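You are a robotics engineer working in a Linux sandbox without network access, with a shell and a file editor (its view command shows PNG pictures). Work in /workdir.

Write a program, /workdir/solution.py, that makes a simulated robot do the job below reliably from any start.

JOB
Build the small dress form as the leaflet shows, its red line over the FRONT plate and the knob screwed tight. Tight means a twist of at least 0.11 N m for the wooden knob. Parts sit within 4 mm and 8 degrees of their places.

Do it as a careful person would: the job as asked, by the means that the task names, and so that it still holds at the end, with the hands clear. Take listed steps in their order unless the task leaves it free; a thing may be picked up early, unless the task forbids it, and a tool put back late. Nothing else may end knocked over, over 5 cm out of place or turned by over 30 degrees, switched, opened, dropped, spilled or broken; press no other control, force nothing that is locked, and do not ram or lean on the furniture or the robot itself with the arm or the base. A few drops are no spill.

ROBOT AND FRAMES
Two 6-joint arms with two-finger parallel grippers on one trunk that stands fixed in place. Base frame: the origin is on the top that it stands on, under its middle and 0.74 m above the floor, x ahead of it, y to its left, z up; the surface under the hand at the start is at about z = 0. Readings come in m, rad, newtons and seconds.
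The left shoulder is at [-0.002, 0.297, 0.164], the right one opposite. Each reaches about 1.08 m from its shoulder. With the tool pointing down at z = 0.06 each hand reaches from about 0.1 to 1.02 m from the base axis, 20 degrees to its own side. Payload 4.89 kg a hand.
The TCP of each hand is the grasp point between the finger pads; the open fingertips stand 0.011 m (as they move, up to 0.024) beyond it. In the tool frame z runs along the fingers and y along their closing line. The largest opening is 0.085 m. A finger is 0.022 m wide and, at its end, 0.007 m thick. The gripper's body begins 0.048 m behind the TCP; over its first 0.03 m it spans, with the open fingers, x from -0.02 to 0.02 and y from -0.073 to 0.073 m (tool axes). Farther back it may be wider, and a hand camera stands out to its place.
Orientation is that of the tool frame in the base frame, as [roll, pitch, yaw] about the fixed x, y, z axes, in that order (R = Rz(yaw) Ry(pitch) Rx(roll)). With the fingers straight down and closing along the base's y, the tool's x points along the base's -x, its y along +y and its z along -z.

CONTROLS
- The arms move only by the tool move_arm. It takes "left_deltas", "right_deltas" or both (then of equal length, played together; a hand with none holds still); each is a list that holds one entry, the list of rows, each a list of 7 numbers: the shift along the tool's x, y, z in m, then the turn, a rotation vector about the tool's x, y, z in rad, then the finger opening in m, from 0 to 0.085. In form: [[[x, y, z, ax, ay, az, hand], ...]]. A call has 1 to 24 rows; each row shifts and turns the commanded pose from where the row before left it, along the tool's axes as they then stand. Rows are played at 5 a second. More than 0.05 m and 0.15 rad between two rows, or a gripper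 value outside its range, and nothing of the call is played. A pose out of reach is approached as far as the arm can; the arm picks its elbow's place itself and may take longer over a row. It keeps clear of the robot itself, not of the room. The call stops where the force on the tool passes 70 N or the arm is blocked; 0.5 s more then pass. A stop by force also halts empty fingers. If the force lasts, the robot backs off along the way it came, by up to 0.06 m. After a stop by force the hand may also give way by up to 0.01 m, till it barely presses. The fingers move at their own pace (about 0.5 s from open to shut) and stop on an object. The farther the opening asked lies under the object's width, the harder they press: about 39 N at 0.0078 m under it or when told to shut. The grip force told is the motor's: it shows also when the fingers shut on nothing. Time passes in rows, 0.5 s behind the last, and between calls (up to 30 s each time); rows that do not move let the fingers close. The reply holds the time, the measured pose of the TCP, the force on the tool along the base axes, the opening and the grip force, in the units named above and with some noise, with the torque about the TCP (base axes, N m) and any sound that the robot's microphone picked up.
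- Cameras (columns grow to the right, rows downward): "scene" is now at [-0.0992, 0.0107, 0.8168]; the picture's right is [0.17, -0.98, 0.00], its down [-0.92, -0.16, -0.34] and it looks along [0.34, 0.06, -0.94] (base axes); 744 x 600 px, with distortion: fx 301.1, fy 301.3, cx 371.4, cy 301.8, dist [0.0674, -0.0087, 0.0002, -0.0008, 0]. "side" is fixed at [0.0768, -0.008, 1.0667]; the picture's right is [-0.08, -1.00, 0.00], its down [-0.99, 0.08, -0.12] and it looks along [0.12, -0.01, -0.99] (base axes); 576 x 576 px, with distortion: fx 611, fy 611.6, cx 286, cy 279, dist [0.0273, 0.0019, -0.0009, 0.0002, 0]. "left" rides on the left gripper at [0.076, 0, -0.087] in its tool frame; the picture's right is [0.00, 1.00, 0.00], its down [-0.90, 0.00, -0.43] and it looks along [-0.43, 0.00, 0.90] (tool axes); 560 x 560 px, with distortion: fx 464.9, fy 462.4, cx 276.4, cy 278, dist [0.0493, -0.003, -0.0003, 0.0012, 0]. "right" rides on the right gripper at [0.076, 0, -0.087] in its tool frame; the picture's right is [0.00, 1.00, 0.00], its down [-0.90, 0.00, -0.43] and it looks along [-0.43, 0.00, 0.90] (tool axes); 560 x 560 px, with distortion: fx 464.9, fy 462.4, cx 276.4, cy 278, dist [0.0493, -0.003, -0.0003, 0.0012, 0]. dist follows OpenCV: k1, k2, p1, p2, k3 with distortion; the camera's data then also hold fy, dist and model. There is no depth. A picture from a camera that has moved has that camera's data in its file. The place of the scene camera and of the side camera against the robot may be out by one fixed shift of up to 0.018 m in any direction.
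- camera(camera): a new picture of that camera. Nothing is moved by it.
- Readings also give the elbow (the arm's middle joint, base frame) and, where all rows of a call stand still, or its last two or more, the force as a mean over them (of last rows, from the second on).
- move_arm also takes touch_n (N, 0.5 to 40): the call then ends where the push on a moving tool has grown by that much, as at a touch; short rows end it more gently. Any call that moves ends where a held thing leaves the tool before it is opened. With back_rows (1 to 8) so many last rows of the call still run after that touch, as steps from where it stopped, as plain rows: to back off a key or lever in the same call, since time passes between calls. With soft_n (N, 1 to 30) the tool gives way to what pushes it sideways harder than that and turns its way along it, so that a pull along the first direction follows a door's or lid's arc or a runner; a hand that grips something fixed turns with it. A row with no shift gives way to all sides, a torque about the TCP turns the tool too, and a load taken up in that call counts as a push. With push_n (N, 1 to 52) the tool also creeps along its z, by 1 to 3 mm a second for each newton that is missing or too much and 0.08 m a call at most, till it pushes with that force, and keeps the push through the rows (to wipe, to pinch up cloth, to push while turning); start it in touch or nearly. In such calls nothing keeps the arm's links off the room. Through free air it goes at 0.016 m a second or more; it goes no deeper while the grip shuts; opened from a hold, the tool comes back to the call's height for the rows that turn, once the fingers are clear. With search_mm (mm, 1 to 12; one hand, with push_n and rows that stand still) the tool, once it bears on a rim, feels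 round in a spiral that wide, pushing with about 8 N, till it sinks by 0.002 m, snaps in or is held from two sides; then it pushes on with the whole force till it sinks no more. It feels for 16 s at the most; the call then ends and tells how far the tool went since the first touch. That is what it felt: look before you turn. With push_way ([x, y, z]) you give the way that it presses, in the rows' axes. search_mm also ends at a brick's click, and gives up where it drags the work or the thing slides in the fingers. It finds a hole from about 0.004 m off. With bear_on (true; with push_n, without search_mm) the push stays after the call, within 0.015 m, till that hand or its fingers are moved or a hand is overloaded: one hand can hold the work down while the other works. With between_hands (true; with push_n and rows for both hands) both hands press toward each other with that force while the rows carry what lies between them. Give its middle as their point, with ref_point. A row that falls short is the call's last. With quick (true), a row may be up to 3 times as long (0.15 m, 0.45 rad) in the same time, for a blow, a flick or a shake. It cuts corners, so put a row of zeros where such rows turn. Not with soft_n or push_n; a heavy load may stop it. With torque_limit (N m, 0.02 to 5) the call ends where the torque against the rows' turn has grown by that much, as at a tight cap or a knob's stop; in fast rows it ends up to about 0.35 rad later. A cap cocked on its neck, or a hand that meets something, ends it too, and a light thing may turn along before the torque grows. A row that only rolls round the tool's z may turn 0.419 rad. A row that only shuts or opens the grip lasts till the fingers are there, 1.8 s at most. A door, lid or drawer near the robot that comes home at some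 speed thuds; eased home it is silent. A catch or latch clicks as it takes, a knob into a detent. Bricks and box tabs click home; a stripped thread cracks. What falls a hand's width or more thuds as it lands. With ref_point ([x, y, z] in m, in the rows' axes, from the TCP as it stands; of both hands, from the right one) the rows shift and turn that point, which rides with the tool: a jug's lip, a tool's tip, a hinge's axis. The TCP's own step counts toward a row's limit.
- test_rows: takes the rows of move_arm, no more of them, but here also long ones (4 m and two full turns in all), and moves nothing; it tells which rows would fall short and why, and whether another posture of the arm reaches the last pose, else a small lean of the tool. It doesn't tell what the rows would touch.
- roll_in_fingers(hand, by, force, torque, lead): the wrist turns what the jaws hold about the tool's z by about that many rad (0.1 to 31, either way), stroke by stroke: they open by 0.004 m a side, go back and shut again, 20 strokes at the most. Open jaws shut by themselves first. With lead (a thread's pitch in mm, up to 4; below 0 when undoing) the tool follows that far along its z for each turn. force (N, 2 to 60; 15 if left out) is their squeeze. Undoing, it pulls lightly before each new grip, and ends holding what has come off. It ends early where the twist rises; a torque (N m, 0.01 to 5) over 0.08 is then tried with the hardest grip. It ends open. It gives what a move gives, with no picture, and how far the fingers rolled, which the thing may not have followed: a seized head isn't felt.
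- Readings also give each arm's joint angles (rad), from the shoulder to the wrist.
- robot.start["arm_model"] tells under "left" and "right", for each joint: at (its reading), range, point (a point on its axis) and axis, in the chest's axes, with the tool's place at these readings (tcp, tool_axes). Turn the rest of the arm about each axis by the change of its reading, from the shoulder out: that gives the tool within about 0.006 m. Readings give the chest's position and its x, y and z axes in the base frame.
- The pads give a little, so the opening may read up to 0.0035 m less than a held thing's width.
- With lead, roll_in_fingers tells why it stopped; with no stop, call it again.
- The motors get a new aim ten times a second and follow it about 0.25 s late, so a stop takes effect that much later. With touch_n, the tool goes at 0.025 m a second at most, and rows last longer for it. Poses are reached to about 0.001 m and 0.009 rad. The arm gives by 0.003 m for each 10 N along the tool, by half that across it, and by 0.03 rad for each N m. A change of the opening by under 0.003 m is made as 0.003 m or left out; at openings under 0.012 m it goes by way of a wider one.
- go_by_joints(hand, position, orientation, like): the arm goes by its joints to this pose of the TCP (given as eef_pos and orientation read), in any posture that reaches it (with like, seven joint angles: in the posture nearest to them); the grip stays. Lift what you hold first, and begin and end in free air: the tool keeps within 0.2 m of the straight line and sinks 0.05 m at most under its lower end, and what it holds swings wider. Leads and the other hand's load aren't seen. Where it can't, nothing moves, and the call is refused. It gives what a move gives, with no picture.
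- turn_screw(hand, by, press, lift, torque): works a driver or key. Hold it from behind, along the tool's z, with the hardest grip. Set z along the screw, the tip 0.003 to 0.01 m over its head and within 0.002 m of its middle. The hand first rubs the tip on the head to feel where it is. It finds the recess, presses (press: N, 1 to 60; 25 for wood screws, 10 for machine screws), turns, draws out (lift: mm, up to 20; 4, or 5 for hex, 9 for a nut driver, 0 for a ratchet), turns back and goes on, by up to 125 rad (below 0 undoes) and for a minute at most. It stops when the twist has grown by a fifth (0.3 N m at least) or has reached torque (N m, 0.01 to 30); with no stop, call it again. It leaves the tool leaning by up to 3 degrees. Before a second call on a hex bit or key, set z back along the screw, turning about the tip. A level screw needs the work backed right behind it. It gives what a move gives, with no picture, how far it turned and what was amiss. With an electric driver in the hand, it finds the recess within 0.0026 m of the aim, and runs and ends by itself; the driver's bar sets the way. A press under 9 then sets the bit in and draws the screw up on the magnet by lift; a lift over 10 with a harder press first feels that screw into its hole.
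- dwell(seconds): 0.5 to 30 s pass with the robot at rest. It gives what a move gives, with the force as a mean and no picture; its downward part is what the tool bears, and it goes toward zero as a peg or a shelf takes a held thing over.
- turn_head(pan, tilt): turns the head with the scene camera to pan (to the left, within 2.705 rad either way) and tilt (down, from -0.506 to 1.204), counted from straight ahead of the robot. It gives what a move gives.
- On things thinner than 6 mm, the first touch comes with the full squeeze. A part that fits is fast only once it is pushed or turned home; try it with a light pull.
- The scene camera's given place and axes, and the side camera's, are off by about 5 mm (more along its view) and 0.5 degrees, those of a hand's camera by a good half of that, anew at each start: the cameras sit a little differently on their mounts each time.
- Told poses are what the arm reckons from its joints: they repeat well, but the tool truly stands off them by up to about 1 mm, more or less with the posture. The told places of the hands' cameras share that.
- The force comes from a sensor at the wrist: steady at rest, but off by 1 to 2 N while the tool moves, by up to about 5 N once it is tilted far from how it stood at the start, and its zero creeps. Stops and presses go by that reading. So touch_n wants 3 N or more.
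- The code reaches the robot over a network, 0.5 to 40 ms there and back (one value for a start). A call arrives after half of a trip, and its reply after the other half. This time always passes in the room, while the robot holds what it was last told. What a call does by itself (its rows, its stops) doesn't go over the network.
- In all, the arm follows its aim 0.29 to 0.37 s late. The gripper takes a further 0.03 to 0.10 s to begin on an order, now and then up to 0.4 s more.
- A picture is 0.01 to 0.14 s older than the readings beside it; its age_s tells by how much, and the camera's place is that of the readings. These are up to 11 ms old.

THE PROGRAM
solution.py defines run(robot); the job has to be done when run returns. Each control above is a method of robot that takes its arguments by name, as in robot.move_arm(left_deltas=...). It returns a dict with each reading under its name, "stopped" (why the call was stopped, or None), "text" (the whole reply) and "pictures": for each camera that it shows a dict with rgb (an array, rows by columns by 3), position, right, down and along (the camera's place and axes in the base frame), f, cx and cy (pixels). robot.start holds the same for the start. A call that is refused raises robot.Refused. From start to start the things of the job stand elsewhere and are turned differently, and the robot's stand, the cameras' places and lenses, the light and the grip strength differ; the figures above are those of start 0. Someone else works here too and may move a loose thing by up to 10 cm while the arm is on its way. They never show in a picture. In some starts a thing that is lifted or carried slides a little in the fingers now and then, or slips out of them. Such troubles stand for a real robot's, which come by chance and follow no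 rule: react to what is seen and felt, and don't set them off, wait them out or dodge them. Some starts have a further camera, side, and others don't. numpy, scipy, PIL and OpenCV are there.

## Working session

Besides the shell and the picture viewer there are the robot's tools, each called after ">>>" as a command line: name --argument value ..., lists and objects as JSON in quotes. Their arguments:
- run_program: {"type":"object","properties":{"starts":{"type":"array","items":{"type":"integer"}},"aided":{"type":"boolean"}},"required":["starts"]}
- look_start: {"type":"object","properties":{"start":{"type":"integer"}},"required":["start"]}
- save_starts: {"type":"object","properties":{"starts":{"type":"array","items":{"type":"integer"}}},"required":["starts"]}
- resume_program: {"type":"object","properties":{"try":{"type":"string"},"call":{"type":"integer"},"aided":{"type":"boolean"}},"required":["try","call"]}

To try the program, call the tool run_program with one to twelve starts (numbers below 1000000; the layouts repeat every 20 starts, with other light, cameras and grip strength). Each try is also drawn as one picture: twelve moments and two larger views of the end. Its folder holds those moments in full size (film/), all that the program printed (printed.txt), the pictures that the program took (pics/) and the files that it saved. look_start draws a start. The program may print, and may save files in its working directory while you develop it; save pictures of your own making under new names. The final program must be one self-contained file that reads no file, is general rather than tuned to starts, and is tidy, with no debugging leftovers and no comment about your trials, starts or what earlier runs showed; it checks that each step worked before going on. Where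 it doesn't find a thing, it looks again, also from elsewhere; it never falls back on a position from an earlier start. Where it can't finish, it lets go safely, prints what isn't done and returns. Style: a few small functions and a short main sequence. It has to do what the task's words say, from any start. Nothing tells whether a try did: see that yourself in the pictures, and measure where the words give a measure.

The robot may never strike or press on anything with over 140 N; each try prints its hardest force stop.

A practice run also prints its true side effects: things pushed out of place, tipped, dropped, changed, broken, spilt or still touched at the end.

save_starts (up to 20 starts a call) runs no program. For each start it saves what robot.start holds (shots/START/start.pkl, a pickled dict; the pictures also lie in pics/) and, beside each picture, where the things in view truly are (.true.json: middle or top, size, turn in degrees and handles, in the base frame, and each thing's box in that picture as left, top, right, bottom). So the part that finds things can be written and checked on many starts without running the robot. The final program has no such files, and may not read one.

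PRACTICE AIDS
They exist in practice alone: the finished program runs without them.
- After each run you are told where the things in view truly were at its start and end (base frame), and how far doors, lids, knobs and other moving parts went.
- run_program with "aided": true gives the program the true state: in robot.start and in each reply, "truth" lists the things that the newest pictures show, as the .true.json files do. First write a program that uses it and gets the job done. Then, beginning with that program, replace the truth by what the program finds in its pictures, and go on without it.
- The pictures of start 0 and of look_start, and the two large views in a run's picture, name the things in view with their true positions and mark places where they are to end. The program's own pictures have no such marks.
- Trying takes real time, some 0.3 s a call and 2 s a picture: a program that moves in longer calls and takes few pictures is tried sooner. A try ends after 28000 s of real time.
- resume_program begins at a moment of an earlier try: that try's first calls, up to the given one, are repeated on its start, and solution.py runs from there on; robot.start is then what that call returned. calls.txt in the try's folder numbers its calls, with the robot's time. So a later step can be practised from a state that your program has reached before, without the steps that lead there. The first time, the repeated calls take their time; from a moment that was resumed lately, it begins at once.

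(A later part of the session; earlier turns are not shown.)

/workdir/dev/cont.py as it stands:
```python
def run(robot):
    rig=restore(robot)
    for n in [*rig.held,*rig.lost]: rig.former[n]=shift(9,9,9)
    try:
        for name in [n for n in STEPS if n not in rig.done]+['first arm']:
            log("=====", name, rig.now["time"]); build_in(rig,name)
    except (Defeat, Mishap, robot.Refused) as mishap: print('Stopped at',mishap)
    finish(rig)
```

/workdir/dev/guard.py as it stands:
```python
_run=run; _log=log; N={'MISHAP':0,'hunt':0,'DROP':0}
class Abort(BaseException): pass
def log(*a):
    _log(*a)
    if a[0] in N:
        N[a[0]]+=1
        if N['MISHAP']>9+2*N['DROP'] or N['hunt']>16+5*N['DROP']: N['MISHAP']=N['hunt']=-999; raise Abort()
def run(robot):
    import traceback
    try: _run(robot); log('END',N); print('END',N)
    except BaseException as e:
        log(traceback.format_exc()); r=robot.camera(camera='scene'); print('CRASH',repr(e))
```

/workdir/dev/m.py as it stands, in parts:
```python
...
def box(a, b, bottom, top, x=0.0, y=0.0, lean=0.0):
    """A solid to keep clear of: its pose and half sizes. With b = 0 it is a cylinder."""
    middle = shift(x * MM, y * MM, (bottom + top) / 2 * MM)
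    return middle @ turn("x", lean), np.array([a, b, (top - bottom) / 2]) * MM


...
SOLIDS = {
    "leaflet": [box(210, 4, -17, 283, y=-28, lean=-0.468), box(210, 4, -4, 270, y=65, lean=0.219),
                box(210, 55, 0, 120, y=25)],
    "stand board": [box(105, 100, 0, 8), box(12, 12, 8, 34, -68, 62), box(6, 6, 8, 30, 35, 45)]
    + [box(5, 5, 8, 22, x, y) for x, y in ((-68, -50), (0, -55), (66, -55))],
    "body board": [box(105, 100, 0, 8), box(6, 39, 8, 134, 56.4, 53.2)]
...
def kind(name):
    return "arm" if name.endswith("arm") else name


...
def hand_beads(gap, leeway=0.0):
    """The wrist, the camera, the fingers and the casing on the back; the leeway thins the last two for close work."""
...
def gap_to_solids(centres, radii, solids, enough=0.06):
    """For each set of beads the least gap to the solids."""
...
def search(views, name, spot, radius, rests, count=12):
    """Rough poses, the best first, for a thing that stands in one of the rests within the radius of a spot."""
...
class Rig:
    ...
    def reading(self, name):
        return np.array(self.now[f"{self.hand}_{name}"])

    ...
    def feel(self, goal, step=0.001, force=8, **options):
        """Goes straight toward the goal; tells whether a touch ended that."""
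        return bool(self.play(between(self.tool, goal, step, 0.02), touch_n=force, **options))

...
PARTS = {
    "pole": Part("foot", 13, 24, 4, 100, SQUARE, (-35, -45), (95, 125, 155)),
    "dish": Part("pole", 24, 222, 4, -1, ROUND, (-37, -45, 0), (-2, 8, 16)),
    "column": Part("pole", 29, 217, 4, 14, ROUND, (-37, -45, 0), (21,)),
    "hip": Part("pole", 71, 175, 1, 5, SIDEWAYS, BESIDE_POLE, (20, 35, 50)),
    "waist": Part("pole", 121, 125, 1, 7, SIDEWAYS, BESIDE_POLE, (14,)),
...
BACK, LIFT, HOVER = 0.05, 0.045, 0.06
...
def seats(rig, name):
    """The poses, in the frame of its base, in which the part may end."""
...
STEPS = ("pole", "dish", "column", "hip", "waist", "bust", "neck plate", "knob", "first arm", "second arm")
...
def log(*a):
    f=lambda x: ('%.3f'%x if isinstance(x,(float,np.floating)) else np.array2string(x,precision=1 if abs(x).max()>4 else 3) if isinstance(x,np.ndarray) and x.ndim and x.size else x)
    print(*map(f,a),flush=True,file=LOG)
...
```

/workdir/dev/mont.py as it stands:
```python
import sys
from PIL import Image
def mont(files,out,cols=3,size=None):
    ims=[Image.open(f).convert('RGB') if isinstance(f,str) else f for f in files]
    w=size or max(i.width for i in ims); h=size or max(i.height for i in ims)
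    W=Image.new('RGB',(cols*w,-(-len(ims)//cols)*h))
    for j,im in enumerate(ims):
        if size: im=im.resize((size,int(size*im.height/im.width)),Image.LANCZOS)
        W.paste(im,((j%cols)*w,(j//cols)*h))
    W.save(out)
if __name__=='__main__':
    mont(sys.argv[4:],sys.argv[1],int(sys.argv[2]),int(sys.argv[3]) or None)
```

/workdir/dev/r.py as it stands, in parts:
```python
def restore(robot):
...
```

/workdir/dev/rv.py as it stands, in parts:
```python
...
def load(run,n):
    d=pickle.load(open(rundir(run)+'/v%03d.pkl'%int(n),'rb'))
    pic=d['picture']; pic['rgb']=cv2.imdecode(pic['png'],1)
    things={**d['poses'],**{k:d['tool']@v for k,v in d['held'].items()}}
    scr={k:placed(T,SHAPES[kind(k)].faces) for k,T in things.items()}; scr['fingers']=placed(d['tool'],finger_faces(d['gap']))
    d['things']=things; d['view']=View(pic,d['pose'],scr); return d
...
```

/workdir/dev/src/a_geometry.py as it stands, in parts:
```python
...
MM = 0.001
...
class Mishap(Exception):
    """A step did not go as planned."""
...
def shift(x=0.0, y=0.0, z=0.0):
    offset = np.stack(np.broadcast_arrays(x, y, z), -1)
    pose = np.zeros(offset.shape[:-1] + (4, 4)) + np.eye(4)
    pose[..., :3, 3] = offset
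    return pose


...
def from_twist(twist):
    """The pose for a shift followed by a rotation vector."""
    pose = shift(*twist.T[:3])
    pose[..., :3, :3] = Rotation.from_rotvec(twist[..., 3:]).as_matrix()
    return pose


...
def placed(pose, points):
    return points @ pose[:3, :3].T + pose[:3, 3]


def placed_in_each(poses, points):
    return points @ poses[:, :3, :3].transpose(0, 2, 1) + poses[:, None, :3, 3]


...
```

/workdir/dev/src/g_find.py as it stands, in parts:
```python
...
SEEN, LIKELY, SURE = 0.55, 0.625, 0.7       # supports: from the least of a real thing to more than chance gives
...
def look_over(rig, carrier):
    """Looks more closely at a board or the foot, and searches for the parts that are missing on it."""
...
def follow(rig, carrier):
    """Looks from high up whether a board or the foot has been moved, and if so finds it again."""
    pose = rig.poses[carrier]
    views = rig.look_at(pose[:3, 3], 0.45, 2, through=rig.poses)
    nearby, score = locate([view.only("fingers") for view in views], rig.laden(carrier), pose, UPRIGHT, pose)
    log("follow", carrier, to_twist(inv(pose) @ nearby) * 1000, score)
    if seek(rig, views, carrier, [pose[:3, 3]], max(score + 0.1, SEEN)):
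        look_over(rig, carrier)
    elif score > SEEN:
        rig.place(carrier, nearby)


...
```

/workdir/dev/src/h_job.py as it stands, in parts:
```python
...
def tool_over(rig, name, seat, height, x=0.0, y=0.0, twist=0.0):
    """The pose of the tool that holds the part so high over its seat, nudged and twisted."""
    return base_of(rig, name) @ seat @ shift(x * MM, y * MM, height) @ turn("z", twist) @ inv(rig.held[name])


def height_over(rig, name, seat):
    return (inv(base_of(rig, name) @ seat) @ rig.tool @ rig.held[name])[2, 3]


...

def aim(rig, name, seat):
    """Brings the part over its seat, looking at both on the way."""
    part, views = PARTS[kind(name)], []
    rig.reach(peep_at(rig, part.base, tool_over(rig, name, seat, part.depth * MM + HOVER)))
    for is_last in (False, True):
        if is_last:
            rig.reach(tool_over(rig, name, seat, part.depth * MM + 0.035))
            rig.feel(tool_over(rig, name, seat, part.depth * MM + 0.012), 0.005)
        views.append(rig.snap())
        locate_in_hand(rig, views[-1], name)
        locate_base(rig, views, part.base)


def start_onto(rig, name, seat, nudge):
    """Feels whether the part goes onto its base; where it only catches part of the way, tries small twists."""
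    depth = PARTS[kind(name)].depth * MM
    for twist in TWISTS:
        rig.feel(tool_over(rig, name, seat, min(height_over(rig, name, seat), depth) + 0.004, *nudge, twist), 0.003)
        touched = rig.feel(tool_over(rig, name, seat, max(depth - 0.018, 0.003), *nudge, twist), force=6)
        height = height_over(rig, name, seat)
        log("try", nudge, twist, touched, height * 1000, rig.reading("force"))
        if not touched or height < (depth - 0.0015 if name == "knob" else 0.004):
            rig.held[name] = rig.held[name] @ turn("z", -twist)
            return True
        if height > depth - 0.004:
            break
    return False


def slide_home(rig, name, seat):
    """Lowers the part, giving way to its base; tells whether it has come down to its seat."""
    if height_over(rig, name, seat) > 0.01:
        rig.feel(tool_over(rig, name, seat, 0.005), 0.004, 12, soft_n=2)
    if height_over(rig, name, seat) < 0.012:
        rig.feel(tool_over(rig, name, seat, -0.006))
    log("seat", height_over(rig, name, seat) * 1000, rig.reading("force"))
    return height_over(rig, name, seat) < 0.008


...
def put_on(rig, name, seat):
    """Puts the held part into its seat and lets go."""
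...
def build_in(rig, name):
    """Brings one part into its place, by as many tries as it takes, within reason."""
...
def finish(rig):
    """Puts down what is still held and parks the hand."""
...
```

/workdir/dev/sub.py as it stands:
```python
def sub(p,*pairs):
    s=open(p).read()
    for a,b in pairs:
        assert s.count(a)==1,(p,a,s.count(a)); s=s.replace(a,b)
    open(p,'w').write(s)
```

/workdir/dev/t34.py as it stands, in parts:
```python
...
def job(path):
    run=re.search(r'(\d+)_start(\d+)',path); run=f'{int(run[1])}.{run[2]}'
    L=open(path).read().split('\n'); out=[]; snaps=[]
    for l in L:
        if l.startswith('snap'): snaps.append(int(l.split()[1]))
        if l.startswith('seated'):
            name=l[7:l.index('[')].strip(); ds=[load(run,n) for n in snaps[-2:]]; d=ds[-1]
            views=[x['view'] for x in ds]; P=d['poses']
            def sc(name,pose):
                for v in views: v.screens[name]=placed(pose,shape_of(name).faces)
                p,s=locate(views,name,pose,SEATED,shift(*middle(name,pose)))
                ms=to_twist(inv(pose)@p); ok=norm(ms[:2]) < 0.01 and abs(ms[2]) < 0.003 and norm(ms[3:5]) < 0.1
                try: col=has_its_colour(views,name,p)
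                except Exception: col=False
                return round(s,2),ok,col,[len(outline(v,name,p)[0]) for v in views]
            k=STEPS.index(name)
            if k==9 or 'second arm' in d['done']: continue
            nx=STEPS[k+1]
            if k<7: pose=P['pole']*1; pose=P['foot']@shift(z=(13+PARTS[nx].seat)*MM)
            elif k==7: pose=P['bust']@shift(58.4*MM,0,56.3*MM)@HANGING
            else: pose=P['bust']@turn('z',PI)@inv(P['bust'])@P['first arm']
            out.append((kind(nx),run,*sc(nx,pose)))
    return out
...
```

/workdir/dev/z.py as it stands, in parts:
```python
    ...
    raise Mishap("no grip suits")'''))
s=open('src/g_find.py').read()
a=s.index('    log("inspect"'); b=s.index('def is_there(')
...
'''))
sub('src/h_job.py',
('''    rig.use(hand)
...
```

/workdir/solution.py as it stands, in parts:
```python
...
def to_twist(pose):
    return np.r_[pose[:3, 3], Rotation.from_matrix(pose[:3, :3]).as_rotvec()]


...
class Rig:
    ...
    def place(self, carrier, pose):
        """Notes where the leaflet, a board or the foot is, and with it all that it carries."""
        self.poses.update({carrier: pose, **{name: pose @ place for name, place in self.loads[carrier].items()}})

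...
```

View /workdir/runs/028_start187/film.png

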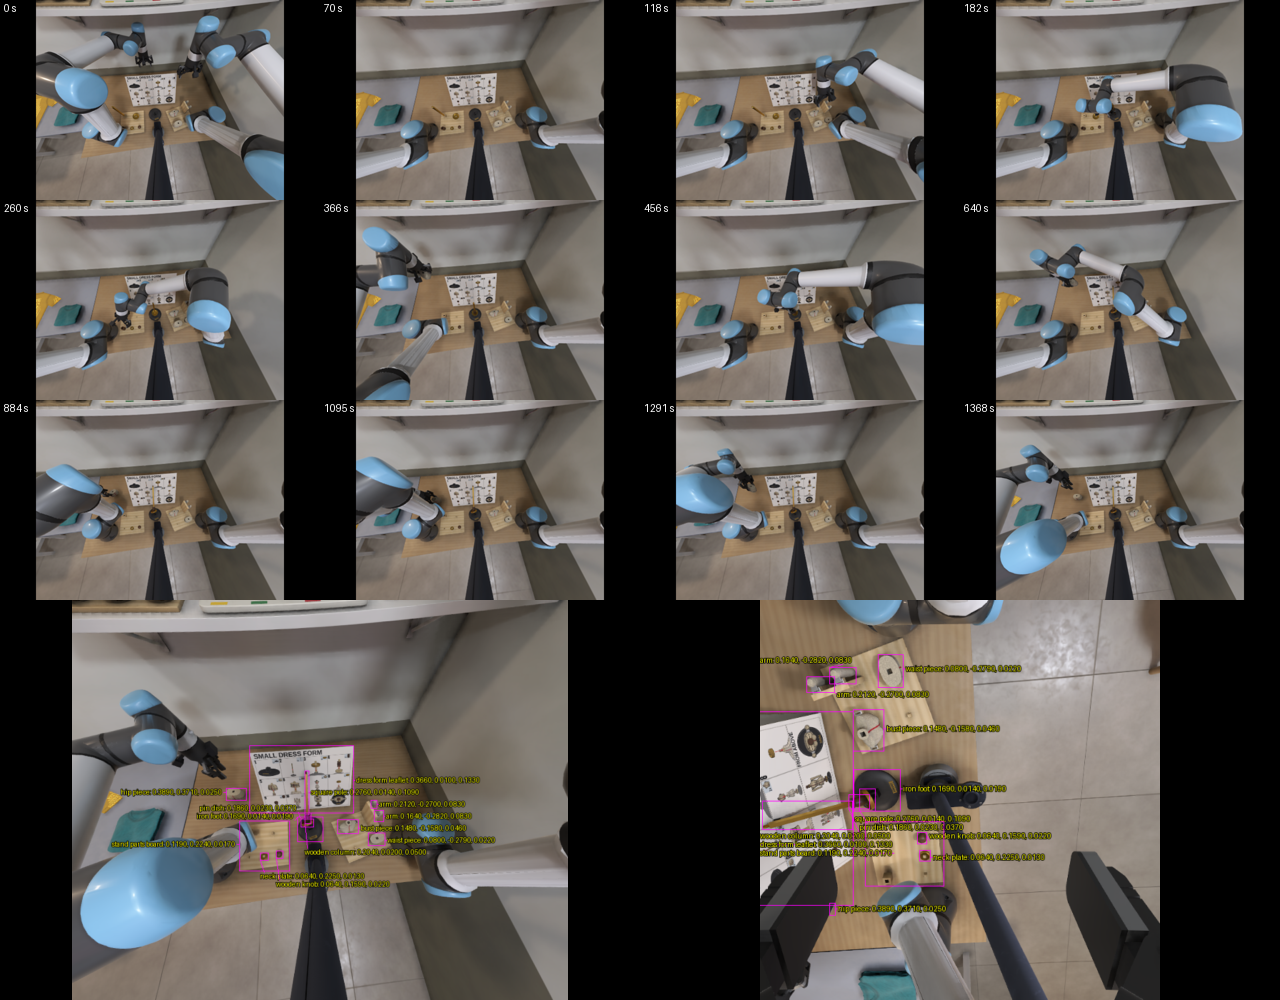

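```bash
cd /workdir/dev; python rv.py 28.187 3 420 52:hip,pole 53:hip,pole 54:hip,pole 55:hip,pole 56:hip; awk '$2>440 && $2<470' ../runs/028_start187/calls.txt; ls ../runs/028_start187/film; grep -A12 'snap 53' ../runs/028_start187/log.txt | cut -c1-330
```

```text
188 440.5 s move_arm
189 442.2 s move_arm
190 442.2 s camera
191 444.8 s move_arm
192 450.1 s move_arm
193 455.6 s move_arm
194 457.4 s move_arm
195 462.9 s move_arm
196 466.2 s move_arm
197 466.2 s camera
198 467.9 s move_arm
199 467.9 s camera
00_0s.png
01_70s.png
02_118s.png
03_182s.png
04_260s.png
05_366s.png
06_456s.png
07_640s.png
08_884s.png
09_1095s.png
10_1291s.png
11_1368s.png
snap 53 442.200
in hand hip [ -2.8   0.   -2.7  12.1 -43.2  -0.4] 0.848
base pole [  0.2  -0.4  -0.  -23.2  17.9   4.6] 0.906
try (0, 0) 0.000 False 156.513 [0.4 0.3 0.9]
stopped: stopped in row 7 (right hand): the force on the tool changed by as much as was asked; the commanded pose now lies on the row's line, as far along as the tool got
seat 45.194 [ 0.4 -0.1  2.9]
snap 54 466.200
peep [111 125 168 122 144 159 112  92  95 114 171 101 118 169  95   0  14] [1 1 1 1 1 1 1 1 1 1 1 1 1 1 1 1 1]
travel right [1.128 0.214 1.293 1.11  1.846 2.503] [0.014 0.036] 2
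snap 55 467.900
in hand hip [ 0.4  0.3 -0.1  4.2 -1.3 -1. ] 0.796
base pole [ 0.8  0.2  0.2  3.3 21.4  0.5] 0.281
MISHAP the pole is not where it was
```

View /workdir/pics/a.png

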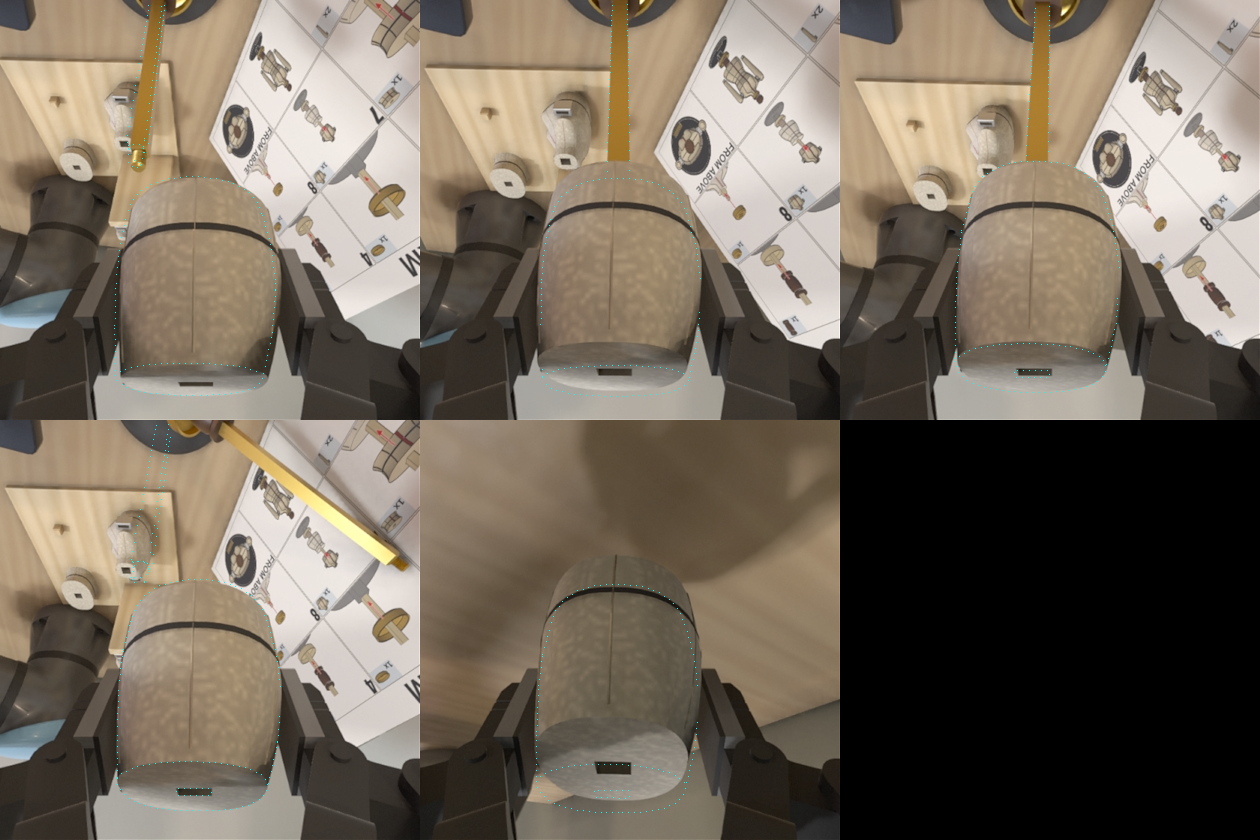

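```bash
cd /workdir/dev; cat > t41.py <<'E'
from rv import *
import re
R={}
for path in sorted(glob.glob('../runs/02[458]_*/log.txt')):
    run=re.search(r'(\d+)_start(\d+)',path); run=f'{int(run[1])}.{run[2]}'; L=open(path).read().split('\n')
    for i,l in enumerate(L):
        if l.startswith('snap'): n=int(l.split()[1])
        if l.startswith('in hand'): inh=l
        if l.startswith('seat '):
            d=load(run,n); name=list(d['held'])[0]
            if name not in STEPS[1:7]: continue
            tw=np.array(inh[inh.index('[')+1:inh.index(']')].split(),float)/1000; held=d['held'][name]@from_twist(tw)
            p=PARTS[name]; hs=np.arange(p.depth,-1,-2.)*MM; tools=shift(z=p.seat*MM+hs)@inv(held); b=hand_beads(d['gap'])
            g=gap_to_solids(placed_in_each(tools,b[:,:3]),b[:,3],[box(5,5,0,235),box(4,0,235,246)])
            h=float(l.split()[1]); R.setdefault(name,[]).append((round(g.min()*1000,1),run,h))
            if h>3: print(run,name,h,'first contact at',hs[np.argmax(g<0)],g.min(),'bead',b[np.argmin(gap_to_solids(placed(tools[g.argmin()],b[:,:3])[:,None],np.zeros(1),[box(5,5,0,246)])-b[:,3])])
for k,v in R.items(): print(k,[float(x[0]) for x in sorted(v)])
E
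python t41.py; cd ../runs; for s in 160 164 169 174 183; do echo == $s; grep -v -e ^travel -e ^snap -e ^plan 028_start$s/log.txt | grep -B3 -A7 MISHAP | cut -c1-130; done
```

```text
== 160
lifted hip 0.054 1.400
lifted hip 0.054 1.400
in hand hip [-0.8 -0.6  0.3 -3.6  6.   8.6] 0.814
MISHAP it slipped out of the fingers
hunt hip [0.428 0.278 0.   ] 11 0.457 [  385.2   226.2    44.8   -35.3 -2605.9 -1752.3]
inspect hip [  389.4   221.     43.2   -18.3 -2012.  -2175.8] 0.271 True
hunt hip [0.44 0.27 0.  ] 5 0.204 [  420.5   237.3    48.5 -2124.    -77.3   -59.7]
hunt hip [0.26 0.27 0.  ] 60 0.971 [  224.2   310.1    32.7 -1326.6  1386.2 -1237.2]
inspect hip [  224.4   309.6    31.9 -1312.6  1382.  -1217. ] 1.030 True
take hip left [   -0.     -2.6    54.4 -1926.9  1926.9   516.3] 0.077
relocate hip [-0.3  0.1 -0.4  0.2  4.1  0.7] 0.867 True
--
===== first arm 1373.400
relocate first arm [ -3.3  -5.4   0.    5.4   1.1 -39. ] 0.757 True
seated first arm [ -3.3  -5.4   0.    5.4   1.1 -39. ] 0 0
END {'MISHAP': 1, 'hunt': 4, 'DROP': 0}
== 164
===== bust 578.200
relocate bust [ 0.313 -0.019 -0.12  -1.106  2.81   1.983] 0.833 True
take bust left [  -0.     0.3   86.4    0.  3141.6    0. ] 0.026
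MISHAP there is no free way for the arm
follow body board [-1.183 -0.412  0.     0.     0.     0.004] 0.768
seek body board [  133.2  -231.6     0.      0.      0.  -1541.3] [0.771]
relocate bust [  1.9   0.8  -0.1  -1.1   2.6 -10.2] 0.844 True
take bust left [    0.      0.3    86.4 -3141.6     0.      0. ] 0.026
relocate bust [ 0.631 -1.413  0.005  0.219 -0.326 -1.561] 0.824 True
gap 0.025 27.3 [-0.6  0.6  1.3]
lifted bust 0.025 1.400
--
===== first arm 1073.800
relocate first arm [-1.5  2.3 -0.1 -1.5 -1.3 35.7] 0.835 True
seated first arm [-1.5  2.3 -0.1 -1.5 -1.3 35.7] 0 0
END {'MISHAP': 1, 'hunt': 0, 'DROP': 0}
== 169
lifted bust 0.025 0.400
in hand bust [ 0.599 -0.083  0.074  0.29  -2.893  0.825] 0.795
peep [ 0 48 51 54 53 61 17  0  0 66 55 56 54 64 64  0 13] [1 1 1 1 1 1 1 1 1 1 1 1 1 1 0 0 1]
MISHAP it slipped out of the fingers
hunt bust [ 0.255 -0.108  0.   ] 60 0.957 [  267.1  -148.6     8.5    -9.2     3.2 -1508.7]
inspect bust [  267.7  -148.2     8.3    -1.8     2.3 -1504.1] 1.000 True
take bust right [    0.      0.3    86.4 -3141.6     0.      0. ] 0.026
relocate bust [ 0.1 -0.  -0.   0.3 -0.  -5.3] 0.812 True
gap 0.025 33.4 [-0.8  0.3  1.2]
lifted bust 0.025 0.500
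lifted bust 0.025 1.000
--
===== first arm 1187.500
relocate first arm [  0.5  -1.    0.3   1.4 -27.2  -6.1] 0.812 True
seated first arm [  0.5  -1.    0.3   1.4 -27.2  -6.1] 0 0
END {'MISHAP': 1, 'hunt': 1, 'DROP': 0}
== 174
lifted first arm 0.020 0.800
in hand first arm [-1.1 -0.1 -0.9 -5.   3.8 -0.5] 0.916
peep [ 29  22  33   0  78 138 124 132 110   3  47   0 113 196 176 175 127] [0 1 1 1 1 0 0 0 0 1 1 1 1 1 0 0 1]
MISHAP it slipped out of the fingers
hunt first arm [ 0.217 -0.218  0.   ] 60 0.927 [  285.4  -145.8    16.6 -1167.4  1040.6   922.1]
inspect first arm [  286.2  -146.3    12.4 -1180.8  1070.    915.5] 0.937 True
take first arm right [ -27.8    7.4  -42.3 2353.4 -309.8 1805.8] 0.018
relocate first arm [ 0.058  0.056 -0.038 -1.498 -0.419  0.065] 0.813 True
gap 0.018 27.1 [-1.6  0.2  3. ]
lifted first arm 0.018 0.900
lifted first arm 0.018 1.100
--
===== first arm 1216.000
relocate first arm [ -0.3   0.6   0.3   4.4   2.  -10. ] 0.835 True
seated first arm [ -0.3   0.6   0.3   4.4   2.  -10. ] 0 0
END {'MISHAP': 1, 'hunt': 1, 'DROP': 0}
== 183
relocate second arm [-0.2 -0.1 -0.  -0.7  0.1 10.7] 0.870 True
gap 0.021 21.2 [-2.   1.3  4.1]
lifted second arm 0.021 2.000
MISHAP it did not come free
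inspect second arm [  157.5  -320.5   141.5    51.7    60.8 -1630.6] 0.895 True
take second arm left [   5.6   -1.5   -3.4  410.1 3114.7   -0. ] 0.021
relocate second arm [-0.   0.1  0.   0.7  0.  -4.6] 0.879 True
gap 0.020 22.3 [ 0.4 -0.7  1.6]
lifted second arm 0.020 1.200
lifted second arm 0.020 0.900
in hand second arm [  0.4  -0.6  -1.6  -0.7 -11.1   5.8] 0.825
--
===== first arm 1097.500
relocate first arm [ -1.6  -2.4   0.7  -3.1 -28.1 -25.4] 0.922 True
seated first arm [ -1.6  -2.4   0.7  -3.1 -28.1 -25.4] 0 0
END {'MISHAP': 1, 'hunt': 0, 'DROP': 0}Traceback (most recent call last):
  File "/workdir/dev/t41.py", line 13, in <module>
    p=PARTS[name]; hs=np.arange(p.depth,-1,-2.)*MM; tools=shift(z=p.seat*MM+hs)@inv(held); b=hand_beads(d['gap'])
                                                                                             ~~~~~~~~~~^^^^^^^^^^
TypeError: unhashable type: 'numpy.ndarray'
```

```bash
cd /workdir/dev; sed -i "s/hand_beads(d\['gap'\])/hand_beads(float(d['gap']))/" t41.py; python t41.py
```

```text
25.138 column 4.906 first contact at 0.217 0.007646533788170375 bead [-0.007  0.017 -0.001  0.004]
28.187 hip 45.194 first contact at 0.045 -0.0026116413230243118 bead [-0.049  0.    -0.087  0.005]
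dish [4.6, 5.6, 6.4, 6.7, 7.0, 7.2, 7.5, 7.8, 8.0, 8.0, 8.0, 8.0, 8.1, 8.2, 8.3, 8.5, 8.5, 8.8, 9.0, 9.1, 9.1, 9.1, 9.2, 9.3, 9.8, 10.6, 10.8, 10.9, 11.0, 11.4, 11.5, 21.1, 23.0]
column [6.4, 6.4, 6.6, 6.6, 6.7, 6.8, 6.8, 6.8, 6.8, 6.8, 6.9, 7.0, 7.1, 7.1, 7.2, 7.2, 7.2, 7.3, 7.3, 7.4, 7.4, 7.5, 7.5, 7.6, 7.6, 7.6, 7.6, 7.6, 7.7, 7.7, 7.8, 7.8, 7.8]
hip [-2.6, 6.2, 6.5, 6.6, 7.0, 7.3, 7.9, 8.1, 8.2, 8.4, 8.4, 8.7, 9.8, 9.9, 10.1, 10.3, 10.4, 11.2, 11.2, 11.6, 11.6, 11.8, 11.9, 12.8, 13.1, 13.3, 13.8, 15.3, 19.1, 19.2, 19.7, 19.9, 20.6]
waist [4.5, 9.0, 10.7, 11.0, 11.1, 11.3, 11.5, 11.6, 11.9, 11.9, 11.9, 12.2, 12.3, 12.5, 12.6, 13.1, 13.1, 13.1, 13.2, 13.6, 13.8, 13.8, 14.1, 14.2, 14.2, 14.4, 14.6, 14.7, 14.8, 14.9, 15.1, 15.2, 15.4, 15.8]
bust [6.1, 6.1, 6.2, 6.2, 6.3, 6.3, 6.4, 6.4, 6.4, 6.7, 6.7, 6.7, 6.8, 6.8, 6.8, 6.8, 6.8, 6.9, 6.9, 6.9, 7.0, 7.1, 7.1, 7.2, 7.2, 7.2, 7.2, 7.3, 7.3, 7.3, 7.4, 7.4]
neck plate [7.3, 7.5, 7.6, 7.7, 7.9, 7.9, 7.9, 7.9, 8.0, 8.0, 8.0, 8.1, 8.1, 8.1, 8.2, 8.2, 8.2, 8.2, 8.3, 8.3, 8.3, 8.4, 8.4, 8.5, 8.5, 8.6, 8.7, 8.7, 8.7, 8.8, 8.9, 8.9]
```

```bash
cd /workdir/dev; grep -h -B1 '^seat ' ../runs/02[458]_*/log.txt | grep -v '^--' | paste - - | awk '{t=($1=="stopped:"); for(i=1;i<=NF;i++) if($i=="seat") h=$(i+1); print t, int(h+100.5)-100}' | sort -k1,1n -k2,2n | uniq -c; python - <<'E'
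from sub import sub
sub('src/h_job.py',('''    """Lowers the part, giving way to its base; tells whether it has come down to its seat."""
    if height_over(rig, name, seat) > 0.01:
        rig.feel(tool_over(rig, name, seat, 0.005), 0.004, 12, soft_n=2)
    if height_over(rig, name, seat) < 0.012:
        rig.feel(tool_over(rig, name, seat, -0.006))
    log("seat", height_over(rig, name, seat) * 1000, rig.reading("force"))
    return height_over(rig, name, seat) < 0.008
''','''    """Lowers the part, giving way to its base; tells whether something bears it then."""
    if height_over(rig, name, seat) > 0.01:
        rig.feel(tool_over(rig, name, seat, 0.005), 0.004, 12, soft_n=2)
    if height_over(rig, name, seat) > 0.012:
        rig.feel(tool_over(rig, name, seat, 0.005), 0.002, 6, soft_n=1)
    is_borne = height_over(rig, name, seat) > 0.012 or rig.feel(tool_over(rig, name, seat, -0.01))
    log("seat", height_over(rig, name, seat) * 1000, rig.reading("force"))
    return is_borne
'''),
('''def start_onto(''','''def hand_passes_pole(rig, name, seat):
    """Whether the hand, as it now holds the part, stays off the pole all the way down."""
    heights = np.arange(0, PARTS[kind(name)].depth, 2) * MM
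    tools, hand = shift(z=heights) @ seat @ inv(rig.held[name]), hand_beads(rig.gap)
    return gap_to_solids(placed_in_each(tools, hand[:, :3]), hand[:, 3], SOLIDS["pole"]).min() > 0.001


def start_onto('''),
('''        aim(rig, name, seat)
''','''        aim(rig, name, seat)
        if PARTS[kind(name)].base == "pole" and not hand_passes_pole(rig, name, seat):
            rig.feel(tool_over(rig, name, seat, PARTS[kind(name)].depth * MM + HOVER), 0.005)
            raise Mishap("it has slid in the fingers")
'''))
E
tail -22 ../runs/028_start187/calls.txt | head -2; sed -n '180,191p' ../runs/028_start187/calls.txt
```

```text
      1 0 -3
      3 0 -2
      1 1 -3
     12 1 -2
     36 1 -1
    111 1 0
    123 1 1
      4 1 2
      1 1 5
      1 1 45
537 1314.8 s camera
538 1323.3 s move_arm
180 428.5 s move_arm
181 429.5 s dwell
182 432.0 s move_arm
183 433.0 s dwell
184 433.1 s camera
185 433.5 s camera
186 438.2 s move_arm
187 438.2 s camera
188 440.5 s move_arm
189 442.2 s move_arm
190 442.2 s camera
191 444.8 s move_arm
```

```bash
cd /workdir/dev; python - <<'E'
from sub import sub
sub('src/h_job.py',('''    if height_over(rig, name, seat) > 0.012:
        rig.feel(tool_over(rig, name, seat, 0.005), 0.002, 6, soft_n=1)
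    is_borne = height_over(rig, name, seat) > 0.012 or rig.feel(tool_over(rig, name, seat, -0.01))
    log("seat", height_over(rig, name, seat) * 1000, rig.reading("force"))
    return is_borne
''','''    touched = height_over(rig, name, seat) > 0.012 or rig.feel(tool_over(rig, name, seat, -0.006))
    log("seat", height_over(rig, name, seat) * 1000, rig.reading("force"))
    return touched or height_over(rig, name, seat) > -0.0045
'''))
E
python res.py 28.187 51 > r.py; ./mk.sh r.py cont.py guard.py; cat > cont2.py <<'E'
def run(robot):
    rig=restore(robot); name='hip'; rig.former[name]=shift(9,9,9)
    try: put_on(rig,name,seats(rig,name)[0])
    except Mishap as e: log('MISHAP',e); rig.whim=1
    build_in(rig,name); finish(rig)
E
./mk.sh r.py cont2.py guard.py
```

```text
(no output)
```

>>> resume_program --try "028_start187" --call 184

```text
start 187: the program ran to its end; ended at 605 s after 69 calls; force stops 0; side effects: none; picture: runs/029_start187/film.png
truly, at the start (base frame, m): iron foot middle [0.169, 0.014, 0.019], turned -76.0 degrees; square pole middle [0.181, 0.293, 0.131], turned -90.0 degrees; pin dish middle [0.164, 0.19, 0.021], turned -90.0 degrees; wooden column middle [0.069, 0.293, 0.029], turned -90.0 degrees; hip piece middle [0.053, -0.177, 0.033], turned -76.0 degrees; waist piece middle [0.077, -0.278, 0.022], turned -76.0 degrees; bust piece middle [0.146, -0.158, 0.046], turned -76.0 degrees; neck plate middle [0.064, 0.225, 0.013], turned -90.0 degrees; arm middle [0.161, -0.282, 0.083], turned -76.0 degrees; arm middle [0.209, -0.27, 0.083], turned -76.0 degrees; wooden knob middle [0.064, 0.159, 0.022], turned -90.0 degrees; dress form leaflet middle [0.365, 0.01, 0.133], turned -92.0 degrees; body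 parts board middle [0.115, -0.215, 0.067], turned -76.0 degrees
truly, at the end (base frame, m): iron foot middle [0.169, 0.014, 0.019], turned -76.0 degrees; square pole middle [0.171, 0.013, 0.135], turned 14.0 degrees; pin dish middle [0.169, 0.014, 0.044], turned -167.0 degrees; wooden column middle [0.169, 0.014, 0.063], turned -76.0 degrees; hip piece middle [0.172, 0.013, 0.109], turned -76.0 degrees; waist piece middle [0.077, -0.278, 0.022], turned -76.0 degrees; bust piece middle [0.146, -0.158, 0.046], turned -76.0 degrees; neck plate middle [0.064, 0.225, 0.013], turned -90.0 degrees; arm middle [0.16, -0.282, 0.083], turned -76.0 degrees; arm middle [0.209, -0.27, 0.083], turned -76.0 degrees; wooden knob middle [0.064, 0.159, 0.022], turned -90.0 degrees
END {'MISHAP': 1, 'hunt': 1, 'DROP': 0}
```

```bash
cd /workdir/runs; grep -v -e ^travel -e ^plan 029_start187/log.txt | cut -c1-130
```

```text
snap 52 433.100
peep [114 128 170 160 171 156 115  95  96 118 175 119 149 169 100   0  32] [1 1 1 1 1 1 1 1 1 1 1 1 1 1 1 1 1]
snap 53 437.800
in hand hip [ 0.168  1.524 -0.028 -1.648  0.664  3.141] 0.770
base pole [  0.4  -0.3   0.  -22.9  16.7   2.1] 0.858
snap 54 441.800
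in hand hip [ -3.2   0.5  -3.1  12.1 -26.3   0.4] 0.855
base pole [  0.1  -0.2   0.1 -22.8  17.5   1.2] 0.900
MISHAP it has slid in the fingers
snap 55 450.400
in hand hip [ 0.166 -1.054  0.364  0.267 -2.775  2.289] 0.816
stopped: stopped in row 13 (right hand): the force on the tool changed by as much as was asked; the commanded pose now lies on the
set down True [ 0.3  0.1  0.1 -2.1 -4.6 -3.7]
snap 56 466.600
snap 57 470.200
follow foot [ 1.   1.3  0.   0.  -0.   8.6] 0.880
seek foot [  171.2    12.5     0.1     0.      0.  -1328.8] [0.881]
snap 58 478.200
snap 59 482.300
snap 60 498.900
inspect hip [ 413.5  405.4   -0.7   -0.4 -107.4 -279.2] 0.091 True
snap 61 508.300
snap 62 512.900
hunt hip [0.411 0.406 0.   ] 60 0.835 [ 496.8  440.3    1.4  -25.2 -106.6 2902.6]
snap 63 523.200
snap 64 527.400
snap 65 530.400
inspect hip [ 495.3  437.7    0.1    4.3   -0.8 -246.8] 0.790 True
take hip left [ -12.9    1.4   28.3    0.  2600.5    0. ] 0.054
snap 66 546.300
relocate hip [ 0.243 -0.164  0.22   0.154 -1.008 -1.963] 0.875 True
gap 0.054 26.8 [-0.7 -0.2 -1.3]
lifted hip 0.054 1.700
lifted hip 0.054 1.000
snap 67 558.200
in hand hip [ 1.6 -0.8 -0.  -6.8 -3.9 -3.2] 0.792
snap 68 558.200
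peep [116 134 172 159 176 160 117  97 101 123 178 120 152 169 102   1  44] [1 1 1 1 1 1 1 1 1 1 1 1 1 1 1 1 1]
snap 69 565.400
in hand hip [-1.1  0.5  0.7  1.4 16.1  0.4] 0.811
base pole [  0.   -2.4   0.  -21.9  13.9  -1.5] 0.878
snap 70 569.400
in hand hip [-0.23   0.081 -0.38   0.933 -2.244 -2.711] 0.798
base pole [  0.1  -2.5  -0.1 -22.1  14.4   0.4] 0.918
try (0, 0) 0.000 False 157.077 [-2.4 -1.1 -3.1]
stopped: stopped in row 10 (left hand): the force on the tool changed by as much as was asked; the commanded pose now lies on the 
seat 0.895 [-3.1 -0.4 -2.6]
snap 71 596.100
snap 72 599.700
relocate hip [ 0.2 -1.2  0.3  3.7 -4.7 -8.1] 0.835 True
seated hip [ 0.2 -1.2  0.3  3.7 -4.7 -8.1] 0.000 -0.800
END {'MISHAP': 1, 'hunt': 1, 'DROP': 0}
```

```bash
cd /workdir/dev; python - <<'E'
from sub import sub
sub('src/g_find.py',('''    elif score > SEEN:
        rig.place(carrier, nearby)
''','''    elif score > SEEN and norm(to_twist(inv(pose) @ nearby) * [1, 1, 1, 0.1, 0.1, 0.1]) > 0.003:
        rig.place(carrier, nearby)
        look_over(rig, carrier)
'''))
E
./mk.sh guard.py; rm -rf src_v4; cp -r src src_v4; python -m py_compile ../solution.py && echo ok
```

```text
ok
```

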